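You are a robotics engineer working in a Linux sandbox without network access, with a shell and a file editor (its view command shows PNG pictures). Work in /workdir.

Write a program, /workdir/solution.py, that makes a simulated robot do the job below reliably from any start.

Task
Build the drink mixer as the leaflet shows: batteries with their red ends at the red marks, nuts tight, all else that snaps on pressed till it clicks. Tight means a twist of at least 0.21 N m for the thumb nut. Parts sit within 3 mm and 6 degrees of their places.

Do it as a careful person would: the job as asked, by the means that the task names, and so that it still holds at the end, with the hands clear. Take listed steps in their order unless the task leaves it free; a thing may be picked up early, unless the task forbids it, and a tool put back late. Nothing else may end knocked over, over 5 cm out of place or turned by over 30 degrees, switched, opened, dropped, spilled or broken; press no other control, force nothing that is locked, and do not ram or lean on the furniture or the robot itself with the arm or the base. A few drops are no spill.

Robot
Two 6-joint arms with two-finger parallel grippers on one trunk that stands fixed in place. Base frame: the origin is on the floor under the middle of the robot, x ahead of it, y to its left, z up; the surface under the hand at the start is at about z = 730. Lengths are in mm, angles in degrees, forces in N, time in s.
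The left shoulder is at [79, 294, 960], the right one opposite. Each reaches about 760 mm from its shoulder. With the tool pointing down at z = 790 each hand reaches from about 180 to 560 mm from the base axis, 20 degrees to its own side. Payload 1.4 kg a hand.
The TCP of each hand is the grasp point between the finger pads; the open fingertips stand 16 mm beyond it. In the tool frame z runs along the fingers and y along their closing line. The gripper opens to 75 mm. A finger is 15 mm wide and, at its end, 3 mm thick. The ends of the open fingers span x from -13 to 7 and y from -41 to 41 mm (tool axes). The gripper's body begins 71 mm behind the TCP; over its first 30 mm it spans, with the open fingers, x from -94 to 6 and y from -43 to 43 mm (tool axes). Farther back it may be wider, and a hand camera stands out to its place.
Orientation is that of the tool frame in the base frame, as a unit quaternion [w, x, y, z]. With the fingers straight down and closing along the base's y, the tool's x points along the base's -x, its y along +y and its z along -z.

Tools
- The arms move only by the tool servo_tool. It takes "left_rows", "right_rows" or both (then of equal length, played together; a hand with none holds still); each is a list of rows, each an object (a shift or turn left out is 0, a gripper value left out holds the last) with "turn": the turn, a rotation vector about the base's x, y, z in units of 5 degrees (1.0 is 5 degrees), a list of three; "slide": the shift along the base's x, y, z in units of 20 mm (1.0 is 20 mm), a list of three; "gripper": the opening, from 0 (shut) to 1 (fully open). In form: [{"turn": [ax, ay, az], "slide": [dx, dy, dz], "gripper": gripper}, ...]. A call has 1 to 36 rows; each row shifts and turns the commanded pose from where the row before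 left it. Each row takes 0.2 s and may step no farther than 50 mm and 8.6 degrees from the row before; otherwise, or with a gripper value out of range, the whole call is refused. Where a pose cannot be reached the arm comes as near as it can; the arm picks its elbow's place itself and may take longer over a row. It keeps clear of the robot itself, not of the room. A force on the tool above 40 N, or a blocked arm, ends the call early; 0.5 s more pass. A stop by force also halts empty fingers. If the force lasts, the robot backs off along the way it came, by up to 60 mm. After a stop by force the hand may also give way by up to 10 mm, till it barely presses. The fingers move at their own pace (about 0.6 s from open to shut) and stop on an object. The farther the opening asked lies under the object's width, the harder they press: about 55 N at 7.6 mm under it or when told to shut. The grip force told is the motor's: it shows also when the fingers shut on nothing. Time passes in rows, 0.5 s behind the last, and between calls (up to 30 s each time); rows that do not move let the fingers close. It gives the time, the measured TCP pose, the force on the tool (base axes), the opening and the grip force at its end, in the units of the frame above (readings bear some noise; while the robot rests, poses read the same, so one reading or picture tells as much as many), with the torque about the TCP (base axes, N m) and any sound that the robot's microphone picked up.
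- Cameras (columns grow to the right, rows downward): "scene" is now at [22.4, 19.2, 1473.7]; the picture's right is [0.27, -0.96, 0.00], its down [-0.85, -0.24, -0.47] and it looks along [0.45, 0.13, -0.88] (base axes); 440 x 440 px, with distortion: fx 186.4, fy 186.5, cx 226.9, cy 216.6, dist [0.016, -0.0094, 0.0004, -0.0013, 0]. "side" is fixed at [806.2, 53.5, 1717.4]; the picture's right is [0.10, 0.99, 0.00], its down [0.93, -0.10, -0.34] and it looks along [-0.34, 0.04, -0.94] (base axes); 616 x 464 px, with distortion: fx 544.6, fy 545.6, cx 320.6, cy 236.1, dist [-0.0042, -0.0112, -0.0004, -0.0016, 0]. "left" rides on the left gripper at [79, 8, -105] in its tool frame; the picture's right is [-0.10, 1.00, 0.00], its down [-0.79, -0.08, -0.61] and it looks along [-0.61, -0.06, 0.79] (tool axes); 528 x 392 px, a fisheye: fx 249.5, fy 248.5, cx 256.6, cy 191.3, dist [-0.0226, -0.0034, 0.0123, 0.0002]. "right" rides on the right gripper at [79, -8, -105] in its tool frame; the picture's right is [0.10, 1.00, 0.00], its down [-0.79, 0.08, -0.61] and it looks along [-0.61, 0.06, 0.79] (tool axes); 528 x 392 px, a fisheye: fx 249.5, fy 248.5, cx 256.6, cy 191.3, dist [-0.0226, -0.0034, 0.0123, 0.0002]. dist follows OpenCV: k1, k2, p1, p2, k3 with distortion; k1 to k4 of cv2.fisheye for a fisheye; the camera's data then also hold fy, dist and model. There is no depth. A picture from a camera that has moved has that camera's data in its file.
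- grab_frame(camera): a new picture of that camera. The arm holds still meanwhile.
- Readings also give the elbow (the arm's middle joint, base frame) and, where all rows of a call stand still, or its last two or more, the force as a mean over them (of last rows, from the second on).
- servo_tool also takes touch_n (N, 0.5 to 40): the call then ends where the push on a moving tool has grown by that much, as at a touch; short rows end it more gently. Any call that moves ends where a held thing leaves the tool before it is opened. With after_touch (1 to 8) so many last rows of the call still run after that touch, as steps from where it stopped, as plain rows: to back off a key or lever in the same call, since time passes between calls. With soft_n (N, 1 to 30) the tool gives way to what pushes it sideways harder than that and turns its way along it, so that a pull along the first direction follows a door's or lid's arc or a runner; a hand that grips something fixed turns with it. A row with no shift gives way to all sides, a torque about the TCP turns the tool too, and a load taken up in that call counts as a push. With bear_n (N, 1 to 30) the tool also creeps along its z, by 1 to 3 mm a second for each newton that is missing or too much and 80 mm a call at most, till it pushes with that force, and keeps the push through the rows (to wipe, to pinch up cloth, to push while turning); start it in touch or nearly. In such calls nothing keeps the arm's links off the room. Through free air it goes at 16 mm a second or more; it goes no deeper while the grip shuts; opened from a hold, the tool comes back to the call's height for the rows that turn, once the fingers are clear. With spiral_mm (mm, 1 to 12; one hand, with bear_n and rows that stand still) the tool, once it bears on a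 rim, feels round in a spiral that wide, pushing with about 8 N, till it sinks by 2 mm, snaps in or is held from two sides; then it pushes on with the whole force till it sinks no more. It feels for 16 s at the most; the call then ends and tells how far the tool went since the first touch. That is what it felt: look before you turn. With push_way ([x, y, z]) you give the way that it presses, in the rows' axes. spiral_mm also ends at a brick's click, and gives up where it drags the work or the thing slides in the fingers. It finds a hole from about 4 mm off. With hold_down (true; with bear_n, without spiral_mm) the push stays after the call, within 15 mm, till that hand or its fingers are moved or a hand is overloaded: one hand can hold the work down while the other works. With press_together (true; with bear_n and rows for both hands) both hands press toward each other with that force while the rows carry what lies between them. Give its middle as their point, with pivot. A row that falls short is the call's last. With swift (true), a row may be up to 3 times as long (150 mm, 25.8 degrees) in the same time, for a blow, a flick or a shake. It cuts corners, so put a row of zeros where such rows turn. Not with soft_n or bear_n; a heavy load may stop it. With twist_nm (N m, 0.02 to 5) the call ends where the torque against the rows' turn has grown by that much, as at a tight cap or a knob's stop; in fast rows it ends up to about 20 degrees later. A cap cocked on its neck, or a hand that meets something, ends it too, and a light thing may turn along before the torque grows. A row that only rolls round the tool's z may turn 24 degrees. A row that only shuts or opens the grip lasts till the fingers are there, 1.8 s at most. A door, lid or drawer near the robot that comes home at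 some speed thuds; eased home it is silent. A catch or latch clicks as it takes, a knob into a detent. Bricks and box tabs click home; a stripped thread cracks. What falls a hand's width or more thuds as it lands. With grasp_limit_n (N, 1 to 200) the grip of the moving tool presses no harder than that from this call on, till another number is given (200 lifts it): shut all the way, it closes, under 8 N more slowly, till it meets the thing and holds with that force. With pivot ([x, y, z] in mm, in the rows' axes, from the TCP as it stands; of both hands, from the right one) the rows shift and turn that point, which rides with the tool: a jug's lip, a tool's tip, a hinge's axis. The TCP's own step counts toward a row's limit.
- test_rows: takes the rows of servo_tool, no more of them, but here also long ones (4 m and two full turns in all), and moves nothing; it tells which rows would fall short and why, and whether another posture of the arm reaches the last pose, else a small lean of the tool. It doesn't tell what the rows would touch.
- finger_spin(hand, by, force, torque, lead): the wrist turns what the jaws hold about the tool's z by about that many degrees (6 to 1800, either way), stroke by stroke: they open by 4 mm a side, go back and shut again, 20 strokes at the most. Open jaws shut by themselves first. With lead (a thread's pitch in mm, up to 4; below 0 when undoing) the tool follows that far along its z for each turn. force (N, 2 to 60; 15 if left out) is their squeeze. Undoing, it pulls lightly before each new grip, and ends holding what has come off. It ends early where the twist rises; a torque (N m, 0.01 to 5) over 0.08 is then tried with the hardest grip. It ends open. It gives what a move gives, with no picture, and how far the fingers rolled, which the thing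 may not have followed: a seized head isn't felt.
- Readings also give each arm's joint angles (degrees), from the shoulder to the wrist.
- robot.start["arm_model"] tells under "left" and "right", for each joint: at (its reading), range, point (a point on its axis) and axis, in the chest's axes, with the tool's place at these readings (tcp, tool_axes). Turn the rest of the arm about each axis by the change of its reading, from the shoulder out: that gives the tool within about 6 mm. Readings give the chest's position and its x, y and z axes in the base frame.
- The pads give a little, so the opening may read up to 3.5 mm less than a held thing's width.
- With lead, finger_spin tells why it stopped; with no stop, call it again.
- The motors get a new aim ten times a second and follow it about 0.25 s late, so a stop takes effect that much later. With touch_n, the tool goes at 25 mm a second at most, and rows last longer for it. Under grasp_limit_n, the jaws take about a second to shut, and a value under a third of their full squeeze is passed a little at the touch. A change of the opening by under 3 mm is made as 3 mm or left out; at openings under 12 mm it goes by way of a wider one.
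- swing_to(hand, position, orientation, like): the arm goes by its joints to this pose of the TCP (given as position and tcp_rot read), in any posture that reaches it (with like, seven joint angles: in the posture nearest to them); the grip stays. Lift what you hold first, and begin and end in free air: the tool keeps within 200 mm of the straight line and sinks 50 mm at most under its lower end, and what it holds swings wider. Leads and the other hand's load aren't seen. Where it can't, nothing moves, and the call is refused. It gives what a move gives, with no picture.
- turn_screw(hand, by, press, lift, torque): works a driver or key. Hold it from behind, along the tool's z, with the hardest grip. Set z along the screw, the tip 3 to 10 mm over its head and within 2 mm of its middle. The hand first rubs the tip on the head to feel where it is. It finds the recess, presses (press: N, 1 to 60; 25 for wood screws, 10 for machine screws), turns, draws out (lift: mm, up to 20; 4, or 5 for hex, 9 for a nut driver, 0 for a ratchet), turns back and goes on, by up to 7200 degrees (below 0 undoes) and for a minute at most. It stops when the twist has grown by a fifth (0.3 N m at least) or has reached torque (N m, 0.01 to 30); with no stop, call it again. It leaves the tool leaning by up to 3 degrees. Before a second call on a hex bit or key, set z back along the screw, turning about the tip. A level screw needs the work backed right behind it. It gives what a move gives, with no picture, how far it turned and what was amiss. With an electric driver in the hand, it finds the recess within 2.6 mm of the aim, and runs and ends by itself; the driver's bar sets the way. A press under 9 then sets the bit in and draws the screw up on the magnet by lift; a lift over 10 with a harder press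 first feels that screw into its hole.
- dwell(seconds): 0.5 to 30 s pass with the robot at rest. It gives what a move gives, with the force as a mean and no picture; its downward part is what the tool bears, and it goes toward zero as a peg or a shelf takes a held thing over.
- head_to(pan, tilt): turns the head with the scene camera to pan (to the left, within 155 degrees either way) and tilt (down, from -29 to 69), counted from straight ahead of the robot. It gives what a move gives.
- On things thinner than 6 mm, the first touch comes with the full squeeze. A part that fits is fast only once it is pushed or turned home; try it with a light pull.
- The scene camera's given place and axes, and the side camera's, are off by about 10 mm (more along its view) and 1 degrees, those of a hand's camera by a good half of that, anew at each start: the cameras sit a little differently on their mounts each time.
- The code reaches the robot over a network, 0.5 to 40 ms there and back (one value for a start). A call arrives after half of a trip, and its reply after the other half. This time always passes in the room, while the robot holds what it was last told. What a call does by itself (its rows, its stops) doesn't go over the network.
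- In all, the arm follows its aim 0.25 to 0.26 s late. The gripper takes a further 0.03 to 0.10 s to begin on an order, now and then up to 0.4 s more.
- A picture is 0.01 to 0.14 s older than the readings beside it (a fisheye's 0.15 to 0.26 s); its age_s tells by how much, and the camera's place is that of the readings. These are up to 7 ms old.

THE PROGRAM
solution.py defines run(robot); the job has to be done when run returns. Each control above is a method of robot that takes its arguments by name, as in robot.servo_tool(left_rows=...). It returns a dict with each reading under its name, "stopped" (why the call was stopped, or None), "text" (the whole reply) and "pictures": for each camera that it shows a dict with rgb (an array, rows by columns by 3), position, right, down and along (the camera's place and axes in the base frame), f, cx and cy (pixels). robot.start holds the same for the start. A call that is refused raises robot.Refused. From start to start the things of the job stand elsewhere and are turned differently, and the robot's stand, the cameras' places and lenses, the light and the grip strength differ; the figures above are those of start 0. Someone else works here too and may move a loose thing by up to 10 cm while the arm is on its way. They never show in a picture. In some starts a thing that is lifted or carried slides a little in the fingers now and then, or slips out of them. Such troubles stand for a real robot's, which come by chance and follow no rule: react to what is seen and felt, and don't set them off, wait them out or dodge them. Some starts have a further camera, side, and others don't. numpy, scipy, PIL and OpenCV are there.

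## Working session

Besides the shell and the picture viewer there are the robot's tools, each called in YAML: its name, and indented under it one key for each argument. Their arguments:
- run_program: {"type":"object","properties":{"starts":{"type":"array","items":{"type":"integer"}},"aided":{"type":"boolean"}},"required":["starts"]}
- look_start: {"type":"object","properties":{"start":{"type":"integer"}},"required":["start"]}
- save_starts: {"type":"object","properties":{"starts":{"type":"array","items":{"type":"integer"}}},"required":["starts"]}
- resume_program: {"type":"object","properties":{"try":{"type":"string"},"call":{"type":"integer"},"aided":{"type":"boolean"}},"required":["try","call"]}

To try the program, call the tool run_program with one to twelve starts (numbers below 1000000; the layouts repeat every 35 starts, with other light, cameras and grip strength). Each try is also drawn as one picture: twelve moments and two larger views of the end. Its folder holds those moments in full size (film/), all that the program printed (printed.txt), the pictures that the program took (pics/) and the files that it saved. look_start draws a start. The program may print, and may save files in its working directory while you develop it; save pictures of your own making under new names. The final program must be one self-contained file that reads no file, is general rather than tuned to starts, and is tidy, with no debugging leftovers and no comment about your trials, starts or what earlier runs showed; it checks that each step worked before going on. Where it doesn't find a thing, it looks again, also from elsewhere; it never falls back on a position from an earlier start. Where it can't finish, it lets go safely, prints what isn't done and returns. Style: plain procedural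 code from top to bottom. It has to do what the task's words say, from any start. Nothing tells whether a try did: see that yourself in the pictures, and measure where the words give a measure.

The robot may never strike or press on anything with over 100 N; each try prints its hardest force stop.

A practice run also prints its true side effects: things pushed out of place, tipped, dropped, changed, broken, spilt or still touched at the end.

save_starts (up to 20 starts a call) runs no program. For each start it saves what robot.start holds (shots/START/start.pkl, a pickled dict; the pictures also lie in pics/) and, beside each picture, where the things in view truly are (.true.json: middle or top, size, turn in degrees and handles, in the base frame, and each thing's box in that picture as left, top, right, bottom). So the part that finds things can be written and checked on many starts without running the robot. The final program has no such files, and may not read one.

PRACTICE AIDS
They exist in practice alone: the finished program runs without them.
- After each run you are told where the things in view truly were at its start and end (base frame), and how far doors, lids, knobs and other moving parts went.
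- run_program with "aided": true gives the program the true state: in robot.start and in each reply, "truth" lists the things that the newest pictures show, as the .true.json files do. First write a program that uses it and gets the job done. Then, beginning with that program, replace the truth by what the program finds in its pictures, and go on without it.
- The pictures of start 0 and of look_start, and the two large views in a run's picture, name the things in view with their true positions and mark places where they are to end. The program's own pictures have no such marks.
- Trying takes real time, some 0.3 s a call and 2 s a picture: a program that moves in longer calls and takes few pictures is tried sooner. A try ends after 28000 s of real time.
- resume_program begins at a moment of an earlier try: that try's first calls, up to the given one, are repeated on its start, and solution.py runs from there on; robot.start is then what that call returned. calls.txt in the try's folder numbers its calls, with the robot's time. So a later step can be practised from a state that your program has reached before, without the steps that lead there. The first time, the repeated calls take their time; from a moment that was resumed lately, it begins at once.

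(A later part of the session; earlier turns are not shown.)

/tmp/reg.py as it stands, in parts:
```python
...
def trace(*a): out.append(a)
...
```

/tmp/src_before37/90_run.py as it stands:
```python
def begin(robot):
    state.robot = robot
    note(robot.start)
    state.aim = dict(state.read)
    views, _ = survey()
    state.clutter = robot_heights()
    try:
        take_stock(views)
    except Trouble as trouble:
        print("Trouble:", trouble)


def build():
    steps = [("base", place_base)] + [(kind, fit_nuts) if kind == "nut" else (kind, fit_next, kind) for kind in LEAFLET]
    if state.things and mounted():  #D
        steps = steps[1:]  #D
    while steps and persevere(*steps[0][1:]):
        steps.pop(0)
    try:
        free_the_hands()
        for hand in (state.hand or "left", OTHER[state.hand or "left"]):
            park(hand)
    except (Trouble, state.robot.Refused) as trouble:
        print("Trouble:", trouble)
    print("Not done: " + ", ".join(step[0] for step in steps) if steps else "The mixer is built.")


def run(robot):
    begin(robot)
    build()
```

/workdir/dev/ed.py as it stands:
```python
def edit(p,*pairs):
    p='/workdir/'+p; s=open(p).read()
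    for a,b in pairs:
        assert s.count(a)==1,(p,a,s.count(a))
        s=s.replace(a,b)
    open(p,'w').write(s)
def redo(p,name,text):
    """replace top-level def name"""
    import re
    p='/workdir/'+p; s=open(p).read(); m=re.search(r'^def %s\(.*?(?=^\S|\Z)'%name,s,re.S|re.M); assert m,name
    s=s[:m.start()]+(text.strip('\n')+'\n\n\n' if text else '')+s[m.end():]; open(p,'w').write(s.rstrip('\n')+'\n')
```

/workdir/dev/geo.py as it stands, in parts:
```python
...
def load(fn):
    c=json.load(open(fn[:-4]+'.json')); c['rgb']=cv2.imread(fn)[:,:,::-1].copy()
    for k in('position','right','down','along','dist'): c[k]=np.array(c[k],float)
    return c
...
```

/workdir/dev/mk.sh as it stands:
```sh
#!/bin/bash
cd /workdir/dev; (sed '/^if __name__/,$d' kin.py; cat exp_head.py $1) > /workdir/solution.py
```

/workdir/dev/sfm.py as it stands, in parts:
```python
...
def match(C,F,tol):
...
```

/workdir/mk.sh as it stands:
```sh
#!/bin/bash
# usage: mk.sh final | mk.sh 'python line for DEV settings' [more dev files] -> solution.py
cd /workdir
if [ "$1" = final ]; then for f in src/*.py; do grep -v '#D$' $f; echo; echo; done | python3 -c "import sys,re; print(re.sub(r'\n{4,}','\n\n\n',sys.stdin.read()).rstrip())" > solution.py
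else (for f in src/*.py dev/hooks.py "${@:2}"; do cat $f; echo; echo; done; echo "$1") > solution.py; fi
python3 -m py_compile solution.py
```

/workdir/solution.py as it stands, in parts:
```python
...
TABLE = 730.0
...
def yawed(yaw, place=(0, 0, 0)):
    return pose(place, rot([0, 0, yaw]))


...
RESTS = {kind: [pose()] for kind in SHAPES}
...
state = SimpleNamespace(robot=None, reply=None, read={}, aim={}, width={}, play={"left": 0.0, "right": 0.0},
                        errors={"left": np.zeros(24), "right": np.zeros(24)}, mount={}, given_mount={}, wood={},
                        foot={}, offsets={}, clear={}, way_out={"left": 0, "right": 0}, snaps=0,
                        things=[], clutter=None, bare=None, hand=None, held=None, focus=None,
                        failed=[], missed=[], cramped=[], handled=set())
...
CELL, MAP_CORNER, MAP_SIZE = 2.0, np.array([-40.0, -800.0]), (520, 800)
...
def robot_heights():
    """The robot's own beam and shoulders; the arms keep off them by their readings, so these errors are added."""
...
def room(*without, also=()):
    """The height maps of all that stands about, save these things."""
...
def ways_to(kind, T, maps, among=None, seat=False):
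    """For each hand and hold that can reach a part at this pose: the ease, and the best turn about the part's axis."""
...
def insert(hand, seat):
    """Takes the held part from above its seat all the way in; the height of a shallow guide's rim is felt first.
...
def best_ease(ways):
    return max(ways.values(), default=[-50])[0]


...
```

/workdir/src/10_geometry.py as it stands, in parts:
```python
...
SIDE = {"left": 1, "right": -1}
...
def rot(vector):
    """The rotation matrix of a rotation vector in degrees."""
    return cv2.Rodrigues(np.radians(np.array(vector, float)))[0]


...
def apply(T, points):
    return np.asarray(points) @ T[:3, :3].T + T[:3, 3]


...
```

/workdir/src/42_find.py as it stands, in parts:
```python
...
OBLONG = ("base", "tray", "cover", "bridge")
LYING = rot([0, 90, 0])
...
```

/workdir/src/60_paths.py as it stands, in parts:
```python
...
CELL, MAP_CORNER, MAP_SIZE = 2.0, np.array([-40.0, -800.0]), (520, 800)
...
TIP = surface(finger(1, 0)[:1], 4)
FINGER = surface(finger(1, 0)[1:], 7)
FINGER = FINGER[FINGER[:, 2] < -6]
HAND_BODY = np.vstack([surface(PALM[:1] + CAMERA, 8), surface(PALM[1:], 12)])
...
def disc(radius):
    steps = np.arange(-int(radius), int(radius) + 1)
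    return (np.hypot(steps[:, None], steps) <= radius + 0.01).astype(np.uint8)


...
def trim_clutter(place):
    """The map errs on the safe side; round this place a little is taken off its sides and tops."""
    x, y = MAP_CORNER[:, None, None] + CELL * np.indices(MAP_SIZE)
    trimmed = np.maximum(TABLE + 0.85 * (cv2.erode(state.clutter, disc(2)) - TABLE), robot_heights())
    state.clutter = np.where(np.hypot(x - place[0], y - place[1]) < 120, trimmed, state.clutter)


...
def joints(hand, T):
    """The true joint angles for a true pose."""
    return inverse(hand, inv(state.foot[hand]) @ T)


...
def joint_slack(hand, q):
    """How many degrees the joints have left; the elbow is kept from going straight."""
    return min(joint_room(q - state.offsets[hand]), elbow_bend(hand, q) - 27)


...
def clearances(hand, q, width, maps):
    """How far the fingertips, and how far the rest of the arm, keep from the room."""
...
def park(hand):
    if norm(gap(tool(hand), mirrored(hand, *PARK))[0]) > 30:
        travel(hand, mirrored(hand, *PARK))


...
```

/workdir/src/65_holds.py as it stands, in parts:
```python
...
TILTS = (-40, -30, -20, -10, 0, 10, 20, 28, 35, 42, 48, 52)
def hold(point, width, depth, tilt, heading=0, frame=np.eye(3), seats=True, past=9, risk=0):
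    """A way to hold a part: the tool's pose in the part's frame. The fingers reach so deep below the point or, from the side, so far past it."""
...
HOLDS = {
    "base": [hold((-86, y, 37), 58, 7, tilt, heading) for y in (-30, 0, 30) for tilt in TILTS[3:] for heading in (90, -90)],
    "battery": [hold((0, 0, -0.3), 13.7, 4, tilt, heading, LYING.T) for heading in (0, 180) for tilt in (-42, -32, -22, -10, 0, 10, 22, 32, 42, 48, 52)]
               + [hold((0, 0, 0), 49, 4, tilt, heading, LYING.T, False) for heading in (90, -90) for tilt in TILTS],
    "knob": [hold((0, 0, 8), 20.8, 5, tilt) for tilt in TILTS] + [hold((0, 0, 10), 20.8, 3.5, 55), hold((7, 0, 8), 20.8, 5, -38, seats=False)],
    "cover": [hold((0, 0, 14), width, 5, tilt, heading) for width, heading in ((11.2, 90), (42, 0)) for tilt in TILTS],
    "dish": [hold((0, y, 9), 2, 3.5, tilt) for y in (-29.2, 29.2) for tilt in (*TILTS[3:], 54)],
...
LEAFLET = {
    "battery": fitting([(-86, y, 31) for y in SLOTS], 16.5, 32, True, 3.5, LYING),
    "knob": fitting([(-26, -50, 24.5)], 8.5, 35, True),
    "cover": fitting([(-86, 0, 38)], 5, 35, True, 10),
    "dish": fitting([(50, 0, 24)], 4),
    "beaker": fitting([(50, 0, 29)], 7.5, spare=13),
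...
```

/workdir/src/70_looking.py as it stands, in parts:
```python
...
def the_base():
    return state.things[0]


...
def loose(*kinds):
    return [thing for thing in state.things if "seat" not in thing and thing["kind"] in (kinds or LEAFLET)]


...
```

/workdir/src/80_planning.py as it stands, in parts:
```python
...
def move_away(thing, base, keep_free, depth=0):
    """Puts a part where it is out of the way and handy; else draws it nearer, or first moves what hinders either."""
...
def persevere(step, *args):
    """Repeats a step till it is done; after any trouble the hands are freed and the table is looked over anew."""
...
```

```bash
cd /workdir && cat src/75_handling.py; cat src/90_run.py
```

```text
# ---------------------------------------------------------------- handling the parts

PECKS = [(0, 0), (-2.3, 0), (2.3, 0), (-1.2, 2), (-1.2, -2), (1.2, 2), (1.2, -2), (0, 0), (-4.5, 0), (4.5, 0),
         (0, 3.8), (0, -3.8), (-3.5, 2), (-3.5, -2), (3.5, 2), (3.5, -2), (-2.3, 4), (2.3, -4), (2.3, 4), (-2.3, -4)]
LENGTHWISE_PECKS = [(0, 0), (-1.7, 0), (1.7, 0), (-3.4, 0), (3.4, 0), (0, 0), (-5, 0), (5, 0)]
SHALLOW, WHISK_NECK = 9, 9.5
NUT_SEAT, NUT_PITCH, NUT_TORQUE = 159, 1.25, 0.42


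def grasp(hand, thing, n, turn):
    """Brings the fingers round a thing, looking on the way, and shuts them."""
    kind, grip = thing["kind"], HOLDS[thing["kind"]][n]
    thing["T"] = thing["T"] @ yawed(turn)
    lift = lift_at(kind, thing["T"])
    state.handled.add(kind)
    state.focus = thing
    work_with(hand, grip["width"] + ROOM_TO_OPEN)
    travel(hand, raised(thing["T"] @ grip["G"], lift))
    views = [look(hand)]
    refit(thing, views, 7 if reach(hand, thing["T"][:3, 3]) < 640 else 12)
    settle(hand, raised(thing["T"] @ grip["G"], lift - 3), 2.5)
    for up, within in ((20, 1.5), (0, 0.8)):
        follow(hand, [raised(thing["T"] @ grip["G"], up + 2)], 12)
        settle(hand, raised(thing["T"] @ grip["G"], up), within)
        views.append(look(hand))
        refit(thing, views)
    settle(hand, thing["T"] @ grip["G"], 1.2)
    jaws(hand, 0)
    off = inv(tool(hand)) @ thing["T"] @ grip["G"]
    thing.update(grip=grip, snags=0, G=grip["G"] @ inv(pose(off[:3, 3] * [1, 0, 1], rot(rotvec(off) * [0, 1, 0]))))
    state.held = thing
    trace("  shut", kind, off[:3, 3], rotvec(off), "w", state.width[hand])  #D
    if not is_holding(hand):
        release(hand, ROOM_TO_OPEN)
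        raise Trouble(f"the fingers missed the {kind}")


def pick(hand, thing, n, turn):
    grasp(hand, thing, n, turn)
    if thing["kind"] == "sleeve" and abs(thing["T"][2, 3] - TABLE - 8) < 4 and tilt_of(thing["T"]) < 10:
        state.things.append({"kind": "peg", "T": pose([*thing["T"][:2, 3], TABLE])})
    check_hold(hand, lifted=False)
    back_out(hand)
    check_hold(hand)


def release(hand, spare):
    relax(hand)
    thing, state.held = state.held, None
    thing["T"] = tool(hand) @ inv(thing["G"])
    jaws(hand, max(thing["grip"]["width"], state.width[hand]) + spare)


def set_down(hand, T):
    """Sets the held part down on the table at this pose."""
    thing = state.held
    travel(hand, raised(T @ thing["G"], lift_at(thing["kind"], T)))
    check_hold(hand)
    follow(hand, [raised(T @ thing["G"], 9)], 10)
    settle(hand, raised(T @ thing["G"], 6), 1.2)
    lower(hand, raised(T @ thing["G"], -4), most=5)
    release(hand, ROOM_TO_OPEN)
    thing["T"] = shifted(T, (thing["T"][:3, 3] - T[:3, 3]) * [1, 1, 0])
    back_out(hand)
    refit(thing, [look(hand)])


def rake(hand, thing, T, pull):
    """Sets the shut fingertips on a part, or into it, at this pose, and draws it along."""
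    offset = T[:3, 3] - thing["T"][:3, 3]
    state.handled.add(thing["kind"])
    work_with(hand, 0)
    travel(hand, raised(T, 30))
    refit(thing, [look(hand)], 14)
    T = pose([*(thing["T"][:3, 3] + offset)[:2], T[2, 3]], T[:3, :3])
    settle(hand, raised(T, 12), 1.5)
    if lower(hand, T, most=18) > 13:
        raise Trouble("the fingertips land too high")
    press(hand, 4, apply(tool(hand), [0, 0, 16]))
    start = tool(hand)
    for _ in range(3):
        left = (pull - gap(start, tool(hand))[0]) * [1, 1, 0]
        if left @ unit(pull) < 8 or not servo(hand, rows_along(pose(), [pose(left * min(1, 45 / norm(left)))], 6) + [{}]):
            break
    thing["T"] = drawn(thing, gap(start, tool(hand))[0] * [1, 1, 0])
    trace("  raked", *gap(start, tool(hand)), state.reply[hand + "_wrist_force"])  #D
    back_out(hand)
    refit(thing, [look(hand)], 16)


def drawn(thing, pull):
    """Where a part ends when the fingertips on it move so far: one that lies on its side rolls half as far."""
    across = np.cross(UP, thing["T"][:3, 2])
    return shifted(thing["T"], pull - across * (across @ pull) / 2)


def drag_base(hand, n):
    """Takes the base by its battery box and slides it to its goal."""
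    base = the_base()
    grasp(hand, base, n, 0)
    goal = base["goal"] @ base["G"]
    goal[2, 3] = tool(hand)[2, 3]
    steer(hand, [goal], 8)
    for _ in range(3):
        shift, turn = gap(tool(hand), goal)
        servo(hand, rows_along(pose(), [pose(shift.clip(-15, 15) * [1, 1, 0], rot(turn.clip(-5, 5) * [0, 0, 1]))], 8) + [{}])
    release(hand, ROOM_TO_OPEN)
    box = apply(tool(hand), base["grip"]["pinch"])
    flat = yawed(yaw_of(base["T"]), [0, 0, TABLE])
    put_base(shifted(flat, (box - apply(flat @ inv(base["T"]), box)) * [1, 1, 0]))
    back_out(hand)
    refit_base(look(hand), 20)


def over(seat, up, aside=(0, 0, 0)):
    """The tool's pose that has the held part so far above its seat."""
    return shifted(the_base()["T"] @ seat @ state.held["G"], UP * up + aside)


def touch(hand, seat, entry, offset):
    """Lets the part down on its guide, off the middle along and across the fingers. Gives the height above the seat that it comes to."""
    closing = tool(hand)[:3, 1] * [1, 1, 0]
    aside = offset[0] * np.cross(closing, UP) + offset[1] * closing
    relax(hand)
    steer(hand, [over(seat, entry + 7, (tool(hand)[:3, 3] - over(seat, 0)[:3, 3]) * [1, 1, 0])])
    settle(hand, over(seat, entry + 5, aside), 1.0)
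    height = entry - 7 + lower(hand, over(seat, entry - 7, aside))
    trace("  touch", offset, "%.1f" % (height - entry), part_at(hand, seat))  #D
    if not is_holding(hand):
        raise Trouble(f"the {state.held['kind']} was knocked out of the fingers")
    return height


def enter(hand, seat, entry):
    """Tries spot after spot till the part sinks past its guide's rim; the beaker, which each miss swings in the fingers, gets only a few."""
    pecks = {"battery": LENGTHWISE_PECKS, "beaker": PECKS[:5]}.get(state.held["kind"], PECKS)
    return any(touch(hand, seat, entry, offset) < entry - (4.5 if entry > 6 else 2.2) for offset in pecks)


def sink(hand, seat, height):
    """Lowers the part along its guide. Gives how far above this height it stays."""
    return lower(hand, over(seat, height, (tool(hand)[:3, 3] - over(seat, 0)[:3, 3]) * [1, 1, 0]))


def press_home(hand, at, snaps):
    """Presses down through this point, harder and harder, till more than so many snap joints hold.
    A little of the push is kept, as the least pull undoes them."""
    point = apply(inv(tool(hand)), at)
    for newtons in (9, 13, 17, 21, 25, 29):
        if state.snaps > snaps or not press(hand, newtons, apply(tool(hand), point)):
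            break
        trace("  press", newtons, tool(hand)[:3, 3], state.reply[hand + "_wrist_force"])  #D
    relax(hand, 1)
    return state.snaps > snaps


def fingertips_at(point, R):
    """The tool's pose, with these axes, at which the shut fingers' lowest part is at this point."""
    tips = np.vstack([TIP, TIP * [1, -1, 1]]) @ R.T
    return pose(point - tips[tips[:, 2] < tips[:, 2].min() + 1].mean(0), R)


def push_home(hand, thing, snaps):
    """Presses a part that lies in its seat with the shut fingertips."""
    top = np.r_[apply(thing["T"], MIDDLES[thing["kind"]])[:2], apply(thing["T"], SKINS[thing["kind"]])[:, 2].max()]
    T = fingertips_at(top, tool(hand)[:3, :3])
    jaws(hand, 0)
    settle(hand, raised(T, 7), 1.0)
    lower(hand, raised(T, -4))
    press_home(hand, top, snaps)
    follow(hand, [raised(T, 25)], 8)


def is_beside_post(hand, seat):
    """Whether the held sleeve has gone down next to its post, not round it."""
    refit_base(look(hand))
    trace("  beside?", part_at(hand, seat))  #D
    return norm(gap(tool(hand), over(seat, 0))[0][:2]) > 7


def insert(hand, seat):
    """Takes the held part from above its seat all the way in; the height of a shallow guide's rim is felt first.
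    Tells whether it got there; it may still have to snap."""
    kind, snaps = state.held["kind"], state.snaps
    how = LEAFLET[kind]
    travel(hand, over(seat, how.entry + HOVER))
    refit_base(check_hold(hand))
    follow(hand, [over(seat, how.entry + 10)], 10)
    settle(hand, over(seat, how.entry + 8), 1.2)
    refit_base(check_hold(hand))
    if how.entry < SHALLOW and kind != "beaker":
        seat = raised(seat, max(touch(hand, seat, how.entry, (6, 0)) - how.entry, 0 if how.entry > 6 else -2))
    if not enter(hand, seat, how.entry):
        return False
    if kind == "whisk" and (sink(hand, seat, WHISK_NECK + 5) > 3 or not enter(hand, seat, WHISK_NECK)):
        return False
    height = sink(hand, seat, -5) - 5
    trace("  down %.1f" % height, part_at(hand, seat))  #D
    if kind == "sleeve" and is_beside_post(hand, seat):
        return False
    middle = apply(tool(hand) @ inv(state.held["G"]), MIDDLES[kind])
    if how.snaps:
        return height < 11 and (press_home(hand, middle, snaps) or height < 6)
    if height > 3.5:
        press(hand, 9, middle)
        trace("  pushed", part_at(hand, seat))  #D
        relax(hand)
        height = sink(hand, seat, -5) - 5
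    if kind == "beaker" and height < 4.5:
        relax(hand)
        settle(hand, over(seat, height + 2), 0.6)
        trace("  centred", part_at(hand, seat))  #D
    return height < 4.5 + how.entry / 45


def centre(hand, thing, seat):
    """Shifts a part that has play in its seat till it is seen to stand in the middle."""
    kind, grip, aside = thing["kind"], thing["grip"], np.zeros(3)
    for tried in range(4):
        sits_at(thing, seat, look(hand))
        home = the_base()["T"] @ seat
        off = (apply(thing["T"], MIDDLES[kind]) - apply(home, MIDDLES[kind])) * [1, 1, 0]
        trace("  centre", off)  #D
        if not 1.3 + 0.3 * tried < norm(off) < 7:
            break
        aside -= 0.7 * off * (tried > 0)
        follow(hand, [shifted(home @ grip["G"], off + 4 * UP)], 8)
        settle(hand, shifted(home @ grip["G"], off), 0.7)
        jaws(hand, 0)
        thing["G"], state.held = grip["G"], thing
        settle(hand, shifted(tool(hand), aside - off + 2 * UP), 0.5)
        release(hand, LEAFLET[kind].spare)
        follow(hand, [raised(tool(hand), 30)], 8)


def mount(hand, thing, seat, turn):
    """Seats the held part, lets go and looks whether it sits."""
    snaps = state.snaps
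    if not any(insert(hand, seat @ yawed(turn)) for _ in range(2)):
        raise Trouble(f"the {thing['kind']} does not go in")
    release(hand, LEAFLET[thing["kind"]].spare)
    follow(hand, [raised(tool(hand), 30)], 8)
    finish(hand, thing, seat, turn, snaps)


def finish(hand, thing, seat, turn, snaps):
    """Looks whether a part sits; one that should have added to so many snap joints, and has not, is pressed home first."""
    if thing["kind"] == "beaker":
        centre(hand, thing, seat @ yawed(turn))
    thing["checked"] = True
    sits = sits_at(thing, seat, look(hand))
    if LEAFLET[thing["kind"]].snaps and state.snaps <= snaps:
        push_home(hand, thing, snaps)
        sits = sits_at(thing, seat, look(hand)) and state.snaps > min(snaps, snaps_due())
    if sits:
        thing.update(seat=seat, T=the_base()["T"] @ seat)


def widest_stroke(nut):
    """The hand, the hold and the first and last angle of the best clockwise stroke on a nut: long, upright and with a bent elbow."""
    maps, strokes = room(nut), []
    for hand, grip in itertools.product(SIDE, HOLDS["nut"]):
        poses = [nut["T"] @ yawed(turn) @ grip["G"] for turn in ANY_TURN]
        free = [min(joint_slack(hand, joints(hand, raised(T, up))) for up in (-8, 0)) > 7 and ease(hand, T, 37, maps, 20, True) >= 0 for T in poses]
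        bends = [min(elbow_bend(hand, joints(hand, T)), 52) for T in poses]
        for first, steps in itertools.product(range(len(poses)), range(2, 13)):
            passed = range(first - steps, first + 1)
            if all(free[k] for k in passed):
                score = 15 * steps - 2 * grip["tilt"] + 5 * min(bends[k] for k in passed) + 20 * (hand == state.hand)
                strokes.append((score, hand, grip, 15 * first, 15 * (first - steps)))
    if not strokes:
        raise Trouble("no room to turn the nut")
    return max(strokes, key=lambda stroke: stroke[0])[1:]


def twist(hand, T, degrees, **options):
    """Commands a further clockwise turn about this pose's axis."""
    steps = np.linspace(0, degrees, math.ceil(degrees / 5) + 1)[1:]
    path = [as_read(hand, T @ yawed(-step) @ inv(T) @ tool(hand)) for step in steps]
    return servo(hand, rows_along(state.read[hand], path, 20), **options)


def pull_tight(hand, T, room_left):
    """Turns on by small steps, as far as there is room, till the nut bears the torque."""
    torques = [0]
    for _ in range(int(min(room_left, 45) / 3)):
        if not twist(hand, T, 3) or not servo(hand, [{}, {}]):
            break
        torques.append(state.reply[hand + "_torque"][2])
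        if min(torques[-2:]) > NUT_TORQUE - 0.05 and np.mean(torques[-2:]) > NUT_TORQUE:
            trace("  tight", np.array(torques) * 100)  #D
            return True
    trace("  not tight", np.array(torques) * 100)  #D
    return False


def tighten(nut):
    """Screws a nut down stroke by stroke till it is tight."""
    hand, grip, first, last = widest_stroke(nut)
    trace("TIGHTEN", hand, grip["tilt"], first, last)  #D
    work_with(hand, 37)
    travel(hand, raised(nut["T"] @ yawed(first) @ grip["G"], 20))
    free = True
    for stroke in range(int(4000 / (first - last))):
        if stroke % 4 == 0 or not free:
            refit_base(look(hand))
        T = nut["T"]
        settle(hand, T @ yawed(first) @ grip["G"], 1.0)
        jaws(hand, 0)
        if abs(state.width[hand] - grip["width"]) > 3:
            jaws(hand, 37)
            del nut["seat"]
            raise Trouble("the nut is off its post")
        start = tool(hand)
        free = servo(hand, [row([0, 0, -3])]) and twist(hand, T, first - last, twist_nm=0.2)
        turned = (yaw_of(start @ inv(tool(hand))) + 30) % 360 - 30
        trace("  stroke", stroke, "%.0f" % turned, (inv(T) @ tool(hand) @ inv(grip["G"]))[:3, 3], nut["seat"][2, 3], state.reply[hand + "_torque"])  #D
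        nut["tight"] = not free and pull_tight(hand, T, first - last - turned + 5)
        relax(hand)
        jaws(hand, 37)
        nut["seat"] = raised(nut["seat"], max(-NUT_PITCH * turned / 360, NUT_SEAT - nut["seat"][2, 3]))
        put_base(the_base()["T"])
        if nut["tight"]:
            return
        now = first - (yaw_of(start @ inv(tool(hand))) + 30) % 360 + 30
        follow(hand, [nut["T"] @ yawed(turn) @ grip["G"] for turn in [*np.arange(now, first, 7), first]], 25)
    raise Trouble("the nut does not get tight")
def begin(robot):
    state.robot = robot
    note(robot.start)
    state.aim = dict(state.read)
    views = survey()
    state.clutter = robot_heights()
    try:
        take_stock(views)
    except Trouble as trouble:
        print("Trouble:", trouble)


def build():
    steps = [("base", place_base)]
    for kind in LEAFLET:
        steps.append((kind, fit_nuts) if kind == "nut" else (kind, fit_next, kind))
        if kind == "sleeve":
            steps += [("check of the beaker", doubt_beaker), ("centring of the beaker", fit_next, "beaker")]
    steps.append(("check of the snap joints", mend_snaps))
    if state.things and mounted():  #D
        steps = steps[1:]  #D
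    while steps and persevere(*steps[0][1:]):
        steps.pop(0)
    try:
        free_the_hands()
        for hand in (state.hand or "left", OTHER[state.hand or "left"]):
            park(hand)
    except (Trouble, state.robot.Refused) as trouble:
        print("Trouble:", trouble)
    undone = [step[0] for step in steps] + ["a part has come unsnapped"] * (state.snaps < snaps_due())
    print("Not done: " + ", ".join(undone) if undone else "The mixer is built.")


def run(robot):
    begin(robot)
    build()
```

```bash
cd /workdir && cat > dev/edge.py <<'EOF'
import sys,pickle,numpy as np
sys.path.insert(0,'/workdir')
import importlib.util
spec=importlib.util.spec_from_file_location('S','/workdir/solution.py'); S=importlib.util.module_from_spec(spec); spec.loader.exec_module(S)
globals().update({k:v for k,v in vars(S).items() if not k.startswith('__')})
np.set_printoptions(precision=1,suppress=True,linewidth=200)
for run in sys.argv[1:]:
    vars(state).update(pickle.load(open('runs/%s/ck/0054.pkl'%run,'rb')))
    base=state.things[0]; state.things=[base]
    rh=robot_heights(); state.clutter=np.maximum(rh,TABLE)
    xs=MAP_CORNER[0]+CELL*np.nonzero(rh[:,400])[0].max(); print(run,'beam front',xs,'top',rh[10,400], 'table edge',MAP_CORNER[0]+CELL*state.bare[:,300:500].argmax(0).min())
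    for x in (175,180,190,200,215):
        out=[]
        for y in (0,176,300,420):
            for yaw in (0,45,76):
                T=yawed(yaw,[x,y,TABLE])@RESTS['battery'][0]
                w=ways_to('battery',T,room())
                b=max(w,key=w.get) if w else None
                out.append('%3d%s'%(best_ease(w), '' if not b else b[0][0]+'%d'%b[1]))
            out.append('|')
        print(x,*['%7s'%o for o in out])
EOF
python3 dev/edge.py 054_start349 054_start350 054_start353; grep -n "RESTS\b" src/*.py | head; cat runs/055_start362/calls.txt | tail -5
```

```text
054_start349 beam front 164.0 top 861.9844 table edge 142.0
175     -50     -50     -50       |     -50     -50     -50       |     -50     -50     -50       |     -50     -50     -50       |
180    24l2     -50     -50       |    24l2     -50     -50       |    24l2     -50     -50       |    24l2     -50     -50       |
190    36l1    26l1   35l35       |    36l1    26l1   35l35       |    36l1    26l1   35l35       |    36l1    29l1   35l35       |
200    36l1    36l1   36l35       |    36l1    36l1   36l35       |    36l1    36l1   36l35       |    36l1    36l1   36l35       |
215    36l1   36r35   36l35       |    36l1   36l35   36l35       |    36l1   36l35   36l35       |    36l1   36l35    37l2       |
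054_start350 beam front 166.0 top 863.55176 table edge 190.0
175     -50     -50     -50       |     -50     -50     -50       |     -50     -50     -50       |     -50     -50     -50       |
180    19l2     -50     -50       |    19l2     -50     -50       |    19l2     -50     -50       |    19l2     -50     -50       |
190    36l1    25l1   28l35       |    36l1    25l1   28l35       |    36l1    25l1   28l35       |    36l1    28l2   28l35       |
200    36l1    36l1   36l35       |    36l1    36l1   36l35       |    36l1    36l1   36l35       |    36l1    36l1   36l35       |
215    36l1   36r35   36l35       |    36l1   36l35   36l35       |    36l1   36l35   36l35       |    36l1   36l35    37l2       |
054_start353 beam front 160.0 top 862.75146 table edge 130.0
175    22l2     -50     -50       |    22l2     -50     -50       |    19l2     -50     -50       |    22l2     -50     -50       |
180    34l1     -50     -50       |    34l1     -50    5r33       |    34l1     -50     -50       |    34l1     -50     -50       |
190    36l1    31l1   36l35       |    36l1    31l1   36l35       |    36l1    31l1   36l35       |    36l1    36l1   36l35       |
200    36l1    36l1   36l35       |    36l1    36l1   36l35       |    36l1    36l1   36l35       |    36l1    36l1   36l35       |
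215    36l1   36r35    37r2       |    36l1   36l35    37l2       |    36l1   36l35    37l2       |    36l1   36l35    37l2       |
src/42_find.py:10:RESTS = {kind: [pose()] for kind in SHAPES}
src/42_find.py:11:RESTS["battery"] = [pose([0, 0, 7.3], LYING)]
src/42_find.py:12:RESTS["sleeve"] = [pose([0, 0, 8]), pose([-57, 0, 9], LYING)]
src/42_find.py:13:RESTS["whisk"] = [pose(), pose([-56, 0, 10.5], rot([0, 87.6, 0]))]
src/42_find.py:14:RESTS["beaker"] = [pose(), pose([-45, 0, 26.8], rot([0, 88.7, 0]))]
src/42_find.py:15:RESTS["motor"] = [pose(), pose([-20, 0, 20], LYING)]
src/42_find.py:16:RESTS["cap"] = [pose(), pose([-18, 0, 24.4], LYING)]
src/42_find.py:17:RESTS["knob"] = [pose(), pose([-8, 0, 10.6], LYING)]
src/42_find.py:179:    for rest in RESTS[kind]:
src/42_find.py:183:    for rest in RESTS[kind] if kind in state.handled and known else []:
1087 2216.2 s servo_tool
1088 2216.3 s grab_frame
1089 2220.7 s servo_tool
1090 2220.7 s grab_frame
1091 2245.3 s servo_tool
```

```bash
cd /workdir; sed -n 80,180p src/45_robot.py; grep -n "def pointing" -A8 src/10_geometry.py; grep -n "def bearing" -A10 src/10_geometry.py; grep -n "JOINT_LOW\b" src/10_geometry.py | head -2; grep -n "^CAMERA\|^PALM\|^WRIST_MOTOR" -A3 src/20_shapes.py; awk '$2>600 && $2<1250' runs/055_start362/calls.txt | awk 'NR%25==0'
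```

```text
def nudge(hand, T, share):
    """Moves the joints gently a share of the way to this pose; a nearly straight elbow, which would swing far, is spared."""
    q = inverse(hand, state.read[hand])
    start, places, axes = forward(hand, q)
    slopes = np.r_[np.radians(np.cross(axes, start[:3, 3] - places)).T, 3 * axes.T]
    shift, turn = gap(start, as_read(hand, T))
    change = share * np.linalg.solve(slopes.T @ slopes + 0.3 * np.eye(6), slopes.T @ np.r_[shift, 3 * turn])
    path = [forward(hand, on_the_way)[0] for on_the_way in np.linspace(q, q + change, math.ceil(np.abs(change).max() / 1.3) + 1)[1:]]
    return servo(hand, rows_along(start, path, 10) + [{}])


def settle(hand, T, within=0.8):
    """Nudges the hand, which trails its command, until it stands at this pose."""
    state.aim[hand] = state.read[hand]
    for tried in range(11):
        shift, turn = gap(tool(hand), T)
        if max(norm(shift), norm(turn)) < within * (1 + max(tried - 3, 0) / 4) or not nudge(hand, T, 1 if norm(shift) > 3 else 0.8):
            break
        if norm(gap(state.read[hand], state.aim[hand])[0]) > 30 or state.reply[hand + "_wrist_force"][2] > 12:
            relax(hand)
            break
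    state.aim[hand] = state.read[hand]
    if norm(gap(tool(hand), T)[0]) > 5 + within:
        trace("  held back", *gap(tool(hand), T), state.reply[hand + "_wrist_force"])  #D
        raise Trouble("the hand is held back")


def jaws(hand, width, **options):
    return servo(hand, [{"gripper": float(np.clip(width / 75, 0, 1))}, {}], **options)


def raw_picture(hand):
    reply = state.robot.grab_frame(camera=hand)
    listen(reply)
    shot = reply["pictures"][hand]
    axes = Rotation.from_matrix(np.array([shot["right"], shot["down"], shot["along"]]).T).as_matrix()
    return {"hand": hand, "rgb": shot["rgb"], "focal": np.array([shot["f"], shot["fy"]]), "centre": np.array([shot["cx"], shot["cy"]]),
            "dist": shot["dist"], "T": pose(shot["position"], axes), "read": state.read[hand], "play": state.play[hand]}


@functools.cache
def lens_field(height, width):
    field = np.zeros((height, width), np.float32)
    field[3:-3, 3:-3] = np.hypot(*np.ogrid[3 - height // 2:height // 2 - 3, 3 - width // 2:width // 2 - 3]) < 250
    return field


def develop(view, hands):
    """Adds the colours, as shares of the table's, and what hides the view."""
    view["colour"] = view["rgb"].astype(np.float32) / state.wood[view["hand"]]
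    view["field"], view["hands"] = lens_field(*view["rgb"].shape[:2]), hands
    return view


def picture(hand):
    view = raw_picture(hand)
    view["tool"] = true_flange(hand, view["T"] @ inv(state.given_mount[hand]), state.errors[hand], view["play"])
    view["T"], view["clear"] = view["tool"] @ state.mount[hand], True
    return develop(view, [(gripper(state.width[hand]), view["tool"]), (gripper(state.width[OTHER[hand]]), tool(OTHER[hand]))])


def press(hand, newtons, at):
    """Bears straight down through this point: each soft joint is asked for the torque that takes."""
    q = inverse(hand, state.read[hand])
    T, places, axes = forward(hand, q)
    torques = np.cross(axes, T[:3, 3] + at - tool(hand)[:3, 3] - places)[:, 2] * newtons / 1000
    return servo(hand, rows_along(state.aim[hand], [forward(hand, q - np.degrees(torques / STIFFNESS))[0]], 10) + [{}] * 2)


def relax(hand, steps=4):
    """Takes the command back to where the hand stands, for as long as that eases it and does not just move it."""
    before = np.inf
    for _ in range(steps):
        lead = norm(gap(state.aim[hand], state.read[hand])[0])
        if not 1.5 < lead < 0.7 * before:
            break
        servo(hand, rows_along(state.aim[hand], [state.read[hand]], 15) + [{}])
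        before = lead
    state.aim[hand] = state.read[hand]


def lower(hand, T, most=9.0):
    """Lets the hand straight down to this pose, steering it on the way, till it is there or bears on something;
    far above the pose it pushes harder. Gives how far above the pose it stays."""
    sunk = 0
    for _ in range(60):
        shift, turn = gap(tool(hand), T)
        lead, twist = gap(state.read[hand], state.aim[hand])
        if shift[2] > -0.7 or lead[2] < -most - max(8 * (sunk > 1), 12 * (shift[2] < -19)):
            break
        aside = 0.7 * shift[:2] - 0.5 * lead[:2] * (norm(lead[:2]) > 6)
        down = np.clip(-shift[2] / 2 - 4, 2.5, 22) if lead[2] > -6 else 2.5
        if not servo(hand, rows_along(pose(), [pose([*aside, -down], rot(0.5 * turn * (norm(twist) < 4)))], 6) + [{}]):
            break
        sunk = gap(tool(hand), T)[0][2] - shift[2]
    return -gap(tool(hand), T)[0][2]
79:def pointing(heading, tilt, roll=0):
80-    """Tool axes: fingers down, tilted up toward the heading, then rolled about themselves."""
81-    return rot([0, 0, heading]) @ rot([0, -tilt, 0]) @ rot([0, 0, roll]) @ DOWN
82-
83-
84-def bearing(hand, place):
85-    """The heading from a hand's shoulder to a place."""
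86-    return np.degrees(np.arctan2(place[1] - 300 * SIDE[hand], place[0] - 60))
87-
84:def bearing(hand, place):
85-    """The heading from a hand's shoulder to a place."""
86-    return np.degrees(np.arctan2(place[1] - 300 * SIDE[hand], place[0] - 60))
87-
88-
89-def reach(hand, place):
90-    return np.hypot(place[1] - 300 * SIDE[hand], place[0] - 60)
91-
92-
93-def forward(hand, q):
94-    """The tool's pose at these joint angles, and each joint's place and axis."""
8:JOINT_LOW = np.array([-148.0, -88, 22, -88, 2, -118])
123:    return min((q - JOINT_LOW).min(), (JOINT_HIGH - q).min())
85:PALM = [block((-94, 8), (-44, 44), (-101, -60)), drum(-200, -101, 31, at=(-44, 0))]
86:CAMERA = [hull(apply(pose([84, 0, -113], rot([0, -38, 0])), block((-13, 13), (-21, 21), (-14, 14))["corners"])),
87-          block((-15, 80), (-14, 14), (-125, -111))]
88:WRIST_MOTOR = [drum(30, 89, 33)]
89-
90-
91-def gripper(width):
431 644.1 s servo_tool
456 700.0 s servo_tool
481 762.6 s servo_tool
506 816.8 s servo_tool
531 871.6 s grab_frame
556 943.3 s servo_tool
581 998.6 s servo_tool
606 1071.0 s grab_frame
631 1122.5 s grab_frame
656 1179.5 s servo_tool
681 1249.4 s grab_frame
```

```bash
cd /workdir && cat > dev/edge2.py <<'EOF'
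exec(open('dev/edge.py').read().split('for run in')[0])
vars(state).update(pickle.load(open('runs/054_start349/ck/0054.pkl','rb')))
base=state.things[0]; state.things=[base]
state.clutter=np.maximum(robot_heights(),TABLE); maps=room()
T=yawed(76,[179,176,TABLE])@RESTS['battery'][0]
for hand in SIDE:
    for n,g in enumerate(HOLDS['battery']):
        G=T@g['G']; q=joints(hand,G); sl=joint_slack(hand,q)
        if sl>0:
            pts=apply(G,HAND_BODY); low=pts[pts[:,2]<864]
            f=np.vstack([apply(G,np.vstack([h+[0,(g['width']+14)/2,0],h*[1,-1,1]-[0,(g['width']+14)/2,0]])) for h in (TIP,FINGER)])
            print(hand,n,g['width'],'z',G[:3,2].round(2).tolist(),'slack %.0f'%sl,clearances(hand,q,g['width']+14,maps),'body minx %.0f'%(low[:,0].min() if len(low) else 999),'finger minx %.0f'%f[:,0].min())
EOF
python3 dev/edge2.py
```

```text
left 0 13.7 z [-0.16, -0.65, -0.74] slack 17 (-1, -1) body minx 144 finger minx 148
left 1 13.7 z [-0.13, -0.51, -0.85] slack 13 (-1, -1) body minx 142 finger minx 147
left 2 13.7 z [-0.09, -0.36, -0.93] slack 10 (-1, -1) body minx 140 finger minx 145
left 3 13.7 z [-0.04, -0.17, -0.98] slack 10 (-1, -1) body minx 137 finger minx 142
left 4 13.7 z [0.0, -0.0, -1.0] slack 11 (-1, -1) body minx 134 finger minx 139
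left 5 13.7 z [0.04, 0.17, -0.98] slack 0 (-1, -1) body minx 128 finger minx 135
left 11 13.7 z [0.16, 0.65, -0.74] slack 41 (-1, -1) body minx 104 finger minx 113
left 12 13.7 z [0.13, 0.51, -0.85] slack 46 (-1, -1) body minx 104 finger minx 113
left 13 13.7 z [0.09, 0.36, -0.93] slack 39 (-1, -1) body minx 106 finger minx 113
left 14 13.7 z [0.04, 0.17, -0.98] slack 29 (-1, -1) body minx 110 finger minx 116
left 15 13.7 z [0.0, -0.0, -1.0] slack 22 (-1, -1) body minx 114 finger minx 119
left 16 13.7 z [-0.04, -0.17, -0.98] slack 16 (-1, -1) body minx 117 finger minx 123
left 17 13.7 z [-0.09, -0.36, -0.93] slack 11 (-1, -1) body minx 122 finger minx 128
left 18 13.7 z [-0.13, -0.51, -0.85] slack 9 (-1, -1) body minx 126 finger minx 132
left 19 13.7 z [-0.16, -0.65, -0.74] slack 9 (-1, -1) body minx 131 finger minx 137
left 20 13.7 z [-0.18, -0.72, -0.67] slack 10 (-1, -1) body minx 134 finger minx 140
left 21 13.7 z [-0.19, -0.76, -0.62] slack 12 (-1, -1) body minx 136 finger minx 142
left 34 49 z [-0.62, 0.16, -0.77] slack 35 (-1, 2) body minx 199 finger minx 155
left 35 49 z [-0.49, 0.12, -0.87] slack 44 (-1, 2) body minx 191 finger minx 158
left 36 49 z [-0.33, 0.08, -0.94] slack 43 (-1, 0) body minx 182 finger minx 161
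left 37 49 z [-0.17, 0.04, -0.98] slack 34 (-1, -1) body minx 105 finger minx 162
left 38 49 z [0.0, -0.0, -1.0] slack 25 (-1, -1) body minx 76 finger minx 156
left 39 49 z [0.17, -0.04, -0.98] slack 16 (-1, -1) body minx 53 finger minx 143
left 40 49 z [0.33, -0.08, -0.94] slack 8 (-1, -1) body minx 37 finger minx 131
left 41 49 z [0.46, -0.11, -0.88] slack 2 (-1, -1) body minx 28 finger minx 122
right 5 13.7 z [0.04, 0.17, -0.98] slack 35 (-1, -1) body minx 128 finger minx 135
right 6 13.7 z [0.09, 0.36, -0.93] slack 58 (-1, -1) body minx 124 finger minx 132
right 7 13.7 z [0.13, 0.51, -0.85] slack 73 (-1, -1) body minx 120 finger minx 129
right 8 13.7 z [0.16, 0.65, -0.74] slack 63 (-1, -1) body minx 117 finger minx 126
right 9 13.7 z [0.18, 0.72, -0.67] slack 57 (-1, -1) body minx 115 finger minx 125
right 10 13.7 z [0.19, 0.76, -0.62] slack 50 (-1, -1) body minx 114 finger minx 124
right 22 49 z [0.62, -0.16, -0.77] slack 5 (-1, -1) body minx -1 finger minx 54
right 23 49 z [0.49, -0.12, -0.87] slack 17 (-1, -1) body minx 33 finger minx 53
right 24 49 z [0.33, -0.08, -0.94] slack 25 (-1, -1) body minx 48 finger minx 56
right 25 49 z [0.17, -0.04, -0.98] slack 30 (-1, -1) body minx 62 finger minx 65
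right 26 49 z [0.0, -0.0, -1.0] slack 32 (-1, -1) body minx 79 finger minx 78
right 27 49 z [-0.17, 0.04, -0.98] slack 29 (-1, -1) body minx 92 finger minx 93
right 28 49 z [-0.33, 0.08, -0.94] slack 25 (-1, -1) body minx 107 finger minx 109
right 29 49 z [-0.46, 0.11, -0.88] slack 21 (-1, -1) body minx 120 finger minx 123
right 30 49 z [-0.56, 0.14, -0.82] slack 18 (-1, -1) body minx 133 finger minx 135
right 31 49 z [-0.65, 0.16, -0.74] slack 14 (-1, -1) body minx 146 finger minx 148
right 32 49 z [-0.72, 0.18, -0.67] slack 10 (-1, -1) body minx 158 finger minx 159
right 33 49 z [-0.76, 0.19, -0.62] slack 7 (-1, -1) body minx 166 finger minx 162
right 34 49 z [-0.62, 0.16, -0.77] slack 5 (-1, 2) body minx 199 finger minx 155
right 35 49 z [-0.49, 0.12, -0.87] slack 18 (-1, 2) body minx 191 finger minx 158
right 36 49 z [-0.33, 0.08, -0.94] slack 25 (-1, 0) body minx 182 finger minx 161
right 37 49 z [-0.17, 0.04, -0.98] slack 30 (-1, -1) body minx 105 finger minx 162
right 38 49 z [0.0, -0.0, -1.0] slack 33 (-1, -1) body minx 76 finger minx 156
right 39 49 z [0.17, -0.04, -0.98] slack 30 (-1, -1) body minx 53 finger minx 143
right 40 49 z [0.33, -0.08, -0.94] slack 26 (-1, -1) body minx 37 finger minx 131
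right 41 49 z [0.46, -0.11, -0.88] slack 23 (-1, -1) body minx 28 finger minx 122
right 42 49 z [0.56, -0.14, -0.82] slack 20 (-1, -1) body minx 22 finger minx 115
right 43 49 z [0.65, -0.16, -0.74] slack 16 (-1, -1) body minx 18 finger minx 108
right 44 49 z [0.72, -0.18, -0.67] slack 12 (-1, -1) body minx 16 finger minx 102
right 45 49 z [0.76, -0.19, -0.62] slack 9 (-1, -1) body minx 16 finger minx 99
```

```bash
cd /workdir && cat > dev/edge3.py <<'EOF'
import glob,re,collections
seen=set()
for f in sorted(glob.glob('runs/0[345]*_start*[0-9]/trace.txt')):
    for l in open(f):
        m=re.match(r'\d+ found (\w+) (.*)',l)
        if m:
            for s,x,y,z in re.findall(r'([\d.]+)@(-?\d+),(-?\d+),(\d+)',m[2]):
                if float(s)>0.45 and int(x)<215:
                    k=(f.split('/')[1],m[1],round(int(x)/8),round(int(y)/8))
                    if k not in seen: seen.add(k); print(k[0],m[1],x,y,s)
EOF
python3 dev/edge3.py | sort -k3 -n | head -40
cat > dev/edge4.py <<'EOF'
exec(open('dev/edge.py').read().split('for run in')[0])
vars(state).update(pickle.load(open('runs/054_start349/ck/0054.pkl','rb')))
base=state.things[0]; state.things=[base]
state.clutter=np.maximum(robot_heights(),TABLE); maps=room()
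for kind in LEAFLET:
    if kind=='sleeve': continue
    out=[]
    for yaw in ((0,30,45,60,76,90) if kind in OBLONG or kind=='battery' else (0,)):
        for x in range(165,260,2):
            T=yawed(yaw,[x,150,TABLE])@RESTS[kind][0]
            state.cramped=[T[:3,3]]*2
            if ways_to(kind,T,maps): break
        out.append(x)
    print(kind,out)
EOF
timeout 200 python3 dev/edge4.py
```

```text
043_start283 whisk 178 -227 0.47
054_start353 whisk 180 -227 0.54
038_start178 whisk 181 -226 0.46
038_start196 nut 184 -127 0.50
040_start266 nut 186 -124 0.49
047_start336 nut 187 -126 0.48
054_start349 battery 194 -15 0.60
042_start279 battery 195 -14 0.47
042_start278 cover 203 398 0.53
054_start348 cover 203 400 0.53
042_start278 cover 204 398 0.62
043_start282 battery 208 40 0.46
045_start317 battery 210 36 0.61
054_start352 battery 210 37 0.63
039_start212 battery 211 38 0.58
047_start391 battery 214 -108 0.61
battery [179, 185, 189, 191, 185, 177]
knob [177]
cover [177, 191, 187, 183, 179, 177]
dish [171]
beaker [177]
bridge [165, 165, 177, 179, 199, 223]
ring [179]
nut [177]
whisk [177]
motor [179]
cap [179]
```

```bash
cd /workdir && cp -r src src_v1 && python3 - <<'EOF'
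exec(open('dev/ed.py').read())
edit('src/60_paths.py',("(cv2.erode(state.clutter, disc(2)) - TABLE), robot_heights())","(cv2.erode(state.clutter, disc(2)) - TABLE), cv2.erode(robot_heights(), disc(4)))"))
edit('src/65_holds.py',("""               + [hold((0, 0, 0), 49, 4, tilt, heading, LYING.T, False) for heading in (90, -90) for tilt in TILTS],
""","""               + [hold((0, 0, 0), 49, 4, tilt, heading, LYING.T, False) for heading in (90, -90) for tilt in TILTS]
               + [hold(14 * rot([0, 0, heading])[:, 0] @ LYING, 13.7, 4, -32, heading, LYING.T, False, risk=5) for heading in (0, 180)],
"""))
EOF
./mk.sh final && cat > dev/edge5.py <<'EOF'
exec(open('dev/edge.py').read().split('for run in')[0])
vars(state).update(pickle.load(open('runs/054_start349/ck/0054.pkl','rb')))
base=state.things[0]; state.things=[base]
for trims in (0,1,2):
    state.clutter=np.maximum(robot_heights(),TABLE)
    for _ in range(trims): trim_clutter(np.array([179,150]))
    maps=room(); out=[]
    for yaw in (0,30,45,60,76,90):
        for x in range(155,260,2):
            T=yawed(yaw,[x,150,TABLE])@RESTS['battery'][0]
            w=ways_to('battery',T,maps)
            if w: break
        out.append((x,max(w,key=w.get)))
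    print(trims,out)
EOF
python3 dev/edge5.py; awk 'NR>120 && NR<300' runs/055_start362/calls.txt | awk '{printf "%s:%s%s ", $1, int($2), substr($4,1,1)}'
```

```text
0 [(167, ('left', 46)), (175, ('left', 46)), (177, ('left', 46)), (187, ('left', 46)), (185, ('left', 36)), (177, ('left', 36))]
1 [(163, ('left', 46)), (171, ('left', 46)), (173, ('left', 46)), (183, ('left', 46)), (181, ('left', 36)), (173, ('left', 36))]
2 [(159, ('left', 46)), (167, ('left', 46)), (169, ('left', 46)), (179, ('left', 46)), (177, ('left', 36)), (169, ('left', 36))]
121:187s 122:188s 123:188s 124:188g 125:190s 126:191s 127:192s 128:193s 129:193s 130:194g 131:195s 132:195g 133:197s 134:197g 135:198s 136:206s 137:206g 138:207s 139:208s 140:208g 141:210s 142:211s 143:212s 144:213s 145:213s 146:214s 147:215s 148:216s 149:217s 150:218s 151:219s 152:220s 153:221s 154:222s 155:223s 156:225s 157:226s 158:227s 159:227g 160:229s 161:230s 162:231s 163:232s 164:233s 165:241s 166:247s 167:247g 168:254s 169:255s 170:256s 171:259s 172:259g 173:262s 174:262g 175:267s 176:267g 177:270s 178:270g 179:275s 180:275g 181:280s 182:280g 183:284s 184:284g 185:287s 186:287g 187:291s 188:291g 189:294s 190:294g 191:297s 192:297g 193:302s 194:302g 195:310s 196:310s 197:310g 198:314s 199:314g 200:319s 201:319g 202:325s 203:326s 204:330s 205:330g 206:333s 207:333g 208:337s 209:337g 210:341s 211:341g 212:345s 213:345g 214:351s 215:351g 216:354s 217:354g 218:358s 219:358g 220:361s 221:361g 222:364s 223:364g 224:368s 225:368g 226:372s 227:372g 228:386s 229:387s 230:392s 231:392g 232:394s 233:395s 234:396s 235:396g 236:397s 237:398s 238:399s 239:400s 240:401s 241:402s 242:402g 243:403s 244:404s 245:404g 246:406s 247:406g 248:407s 249:414s 250:416s 251:416g 252:417s 253:418s 254:418g 255:420s 256:421s 257:421s 258:422s 259:423s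 260:424s 261:425s 262:426s 263:427s 264:428s 265:429s 266:430s 267:431s 268:432s 269:433s 270:434s 271:436s 272:436g 273:439s 274:440s 275:442s 276:443s 277:443s 278:448s 279:448g 280:450s 281:451s 282:452s 283:453s 284:453g 285:454s 286:455s 287:455g 288:457s 289:457g 290:459s 291:459g 292:460s 293:461s 294:467s 295:467g 296:468s 297:469s 298:470s 299:471s 
```

```bash
cd /workdir && cat > dev/x_edge.py <<'EOF'
def build():
    def near(): return min(loose('battery'),key=lambda t:t['T'][0,3])
    def step():
        trace('NEAR',near()['T'][:3,3],'beam',MAP_CORNER[0]+CELL*np.nonzero(robot_heights()[:,400])[0].max())
        if near()['T'][0,3]>215: return True
        move_away(near(),the_base()['T'],np.zeros(MAP_SIZE,bool))
    print(persevere(step))
    for h in SIDE: park(h)
EOF
./mk.sh "DEV.most=6" dev/x_edge.py
```

```text
(no output)
```

resume_program:
  try: "055_start362"
  call: 227

```text
start 362: the program ran to its end; ended at 1236 s after 372 calls; force stops 0; side effects: none; picture: runs/056_start362/film.png
truly, at the start (base frame, mm): mixer base middle [501.0, 24.0, 815.0], turned -91.0 degrees; drip dish middle [553.0, 336.0, 736.0], turned 3.0 degrees; steel beaker middle [550.0, 208.0, 775.0], turned 86.0 degrees; motor bridge middle [254.0, -52.0, 736.0], turned 91.0 degrees; post sleeve middle [425.0, -297.0, 795.0], turned -90.0 degrees; buffer ring middle [340.0, 160.0, 734.0], turned -64.0 degrees; post sleeve middle [475.0, -297.0, 795.0], turned -90.0 degrees; buffer ring middle [383.0, -175.0, 734.0], turned 179.0 degrees; whisk middle [671.0, -278.0, 786.0], turned 53.0 degrees; mixer battery middle [386.0, 238.0, 741.0], turned 96.0 degrees; mixer battery middle [242.0, 189.0, 737.0], turned 79.0 degrees; mixer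 battery middle [659.0, 313.0, 737.0], turned 120.0 degrees; mixer battery middle [347.0, 87.0, 737.0], turned 175.0 degrees; thumb nut middle [289.0, -219.0, 737.0], turned -117.0 degrees; thumb nut middle [342.0, -197.0, 737.0], turned 82.0 degrees; battery cover middle [438.0, 341.0, 740.0], turned -77.0 degrees
truly, at the end (base frame, mm): mixer base middle [453.0, -29.0, 815.0], turned -100.0 degrees; drip dish middle [553.0, 336.0, 736.0], turned 3.0 degrees; steel beaker middle [550.0, 208.0, 775.0], turned 86.0 degrees; motor bridge middle [254.0, -52.0, 736.0], turned 91.0 degrees; post sleeve middle [425.0, -297.0, 795.0], turned -90.0 degrees; buffer ring middle [340.0, 160.0, 734.0], turned -64.0 degrees; post sleeve middle [475.0, -297.0, 795.0], turned -90.0 degrees; buffer ring middle [383.0, -175.0, 734.0], turned 179.0 degrees; whisk middle [671.0, -278.0, 786.0], turned 53.0 degrees; mixer battery middle [386.0, 238.0, 741.0], turned 96.0 degrees; mixer battery middle [179.0, 176.0, 737.0], turned 76.0 degrees; mixer battery middle [659.0, 313.0, 737.0], turned 120.0 degrees; mixer battery middle [509.0, 48.0, 761.0], turned -100.0 degrees; thumb nut middle [289.0, -219.0, 737.0], turned -117.0 degrees; thumb nut middle [342.0, -197.0, 737.0], turned 82.0 degrees; battery cover middle [438.0, 341.0, 740.0], turned -77.0 degrees
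Trouble: the battery cannot be reached
Trouble: the battery cannot be reached
Trouble: the battery cannot be reached
Trouble: the hand is held back
Trouble: the battery is not where it was
True
```

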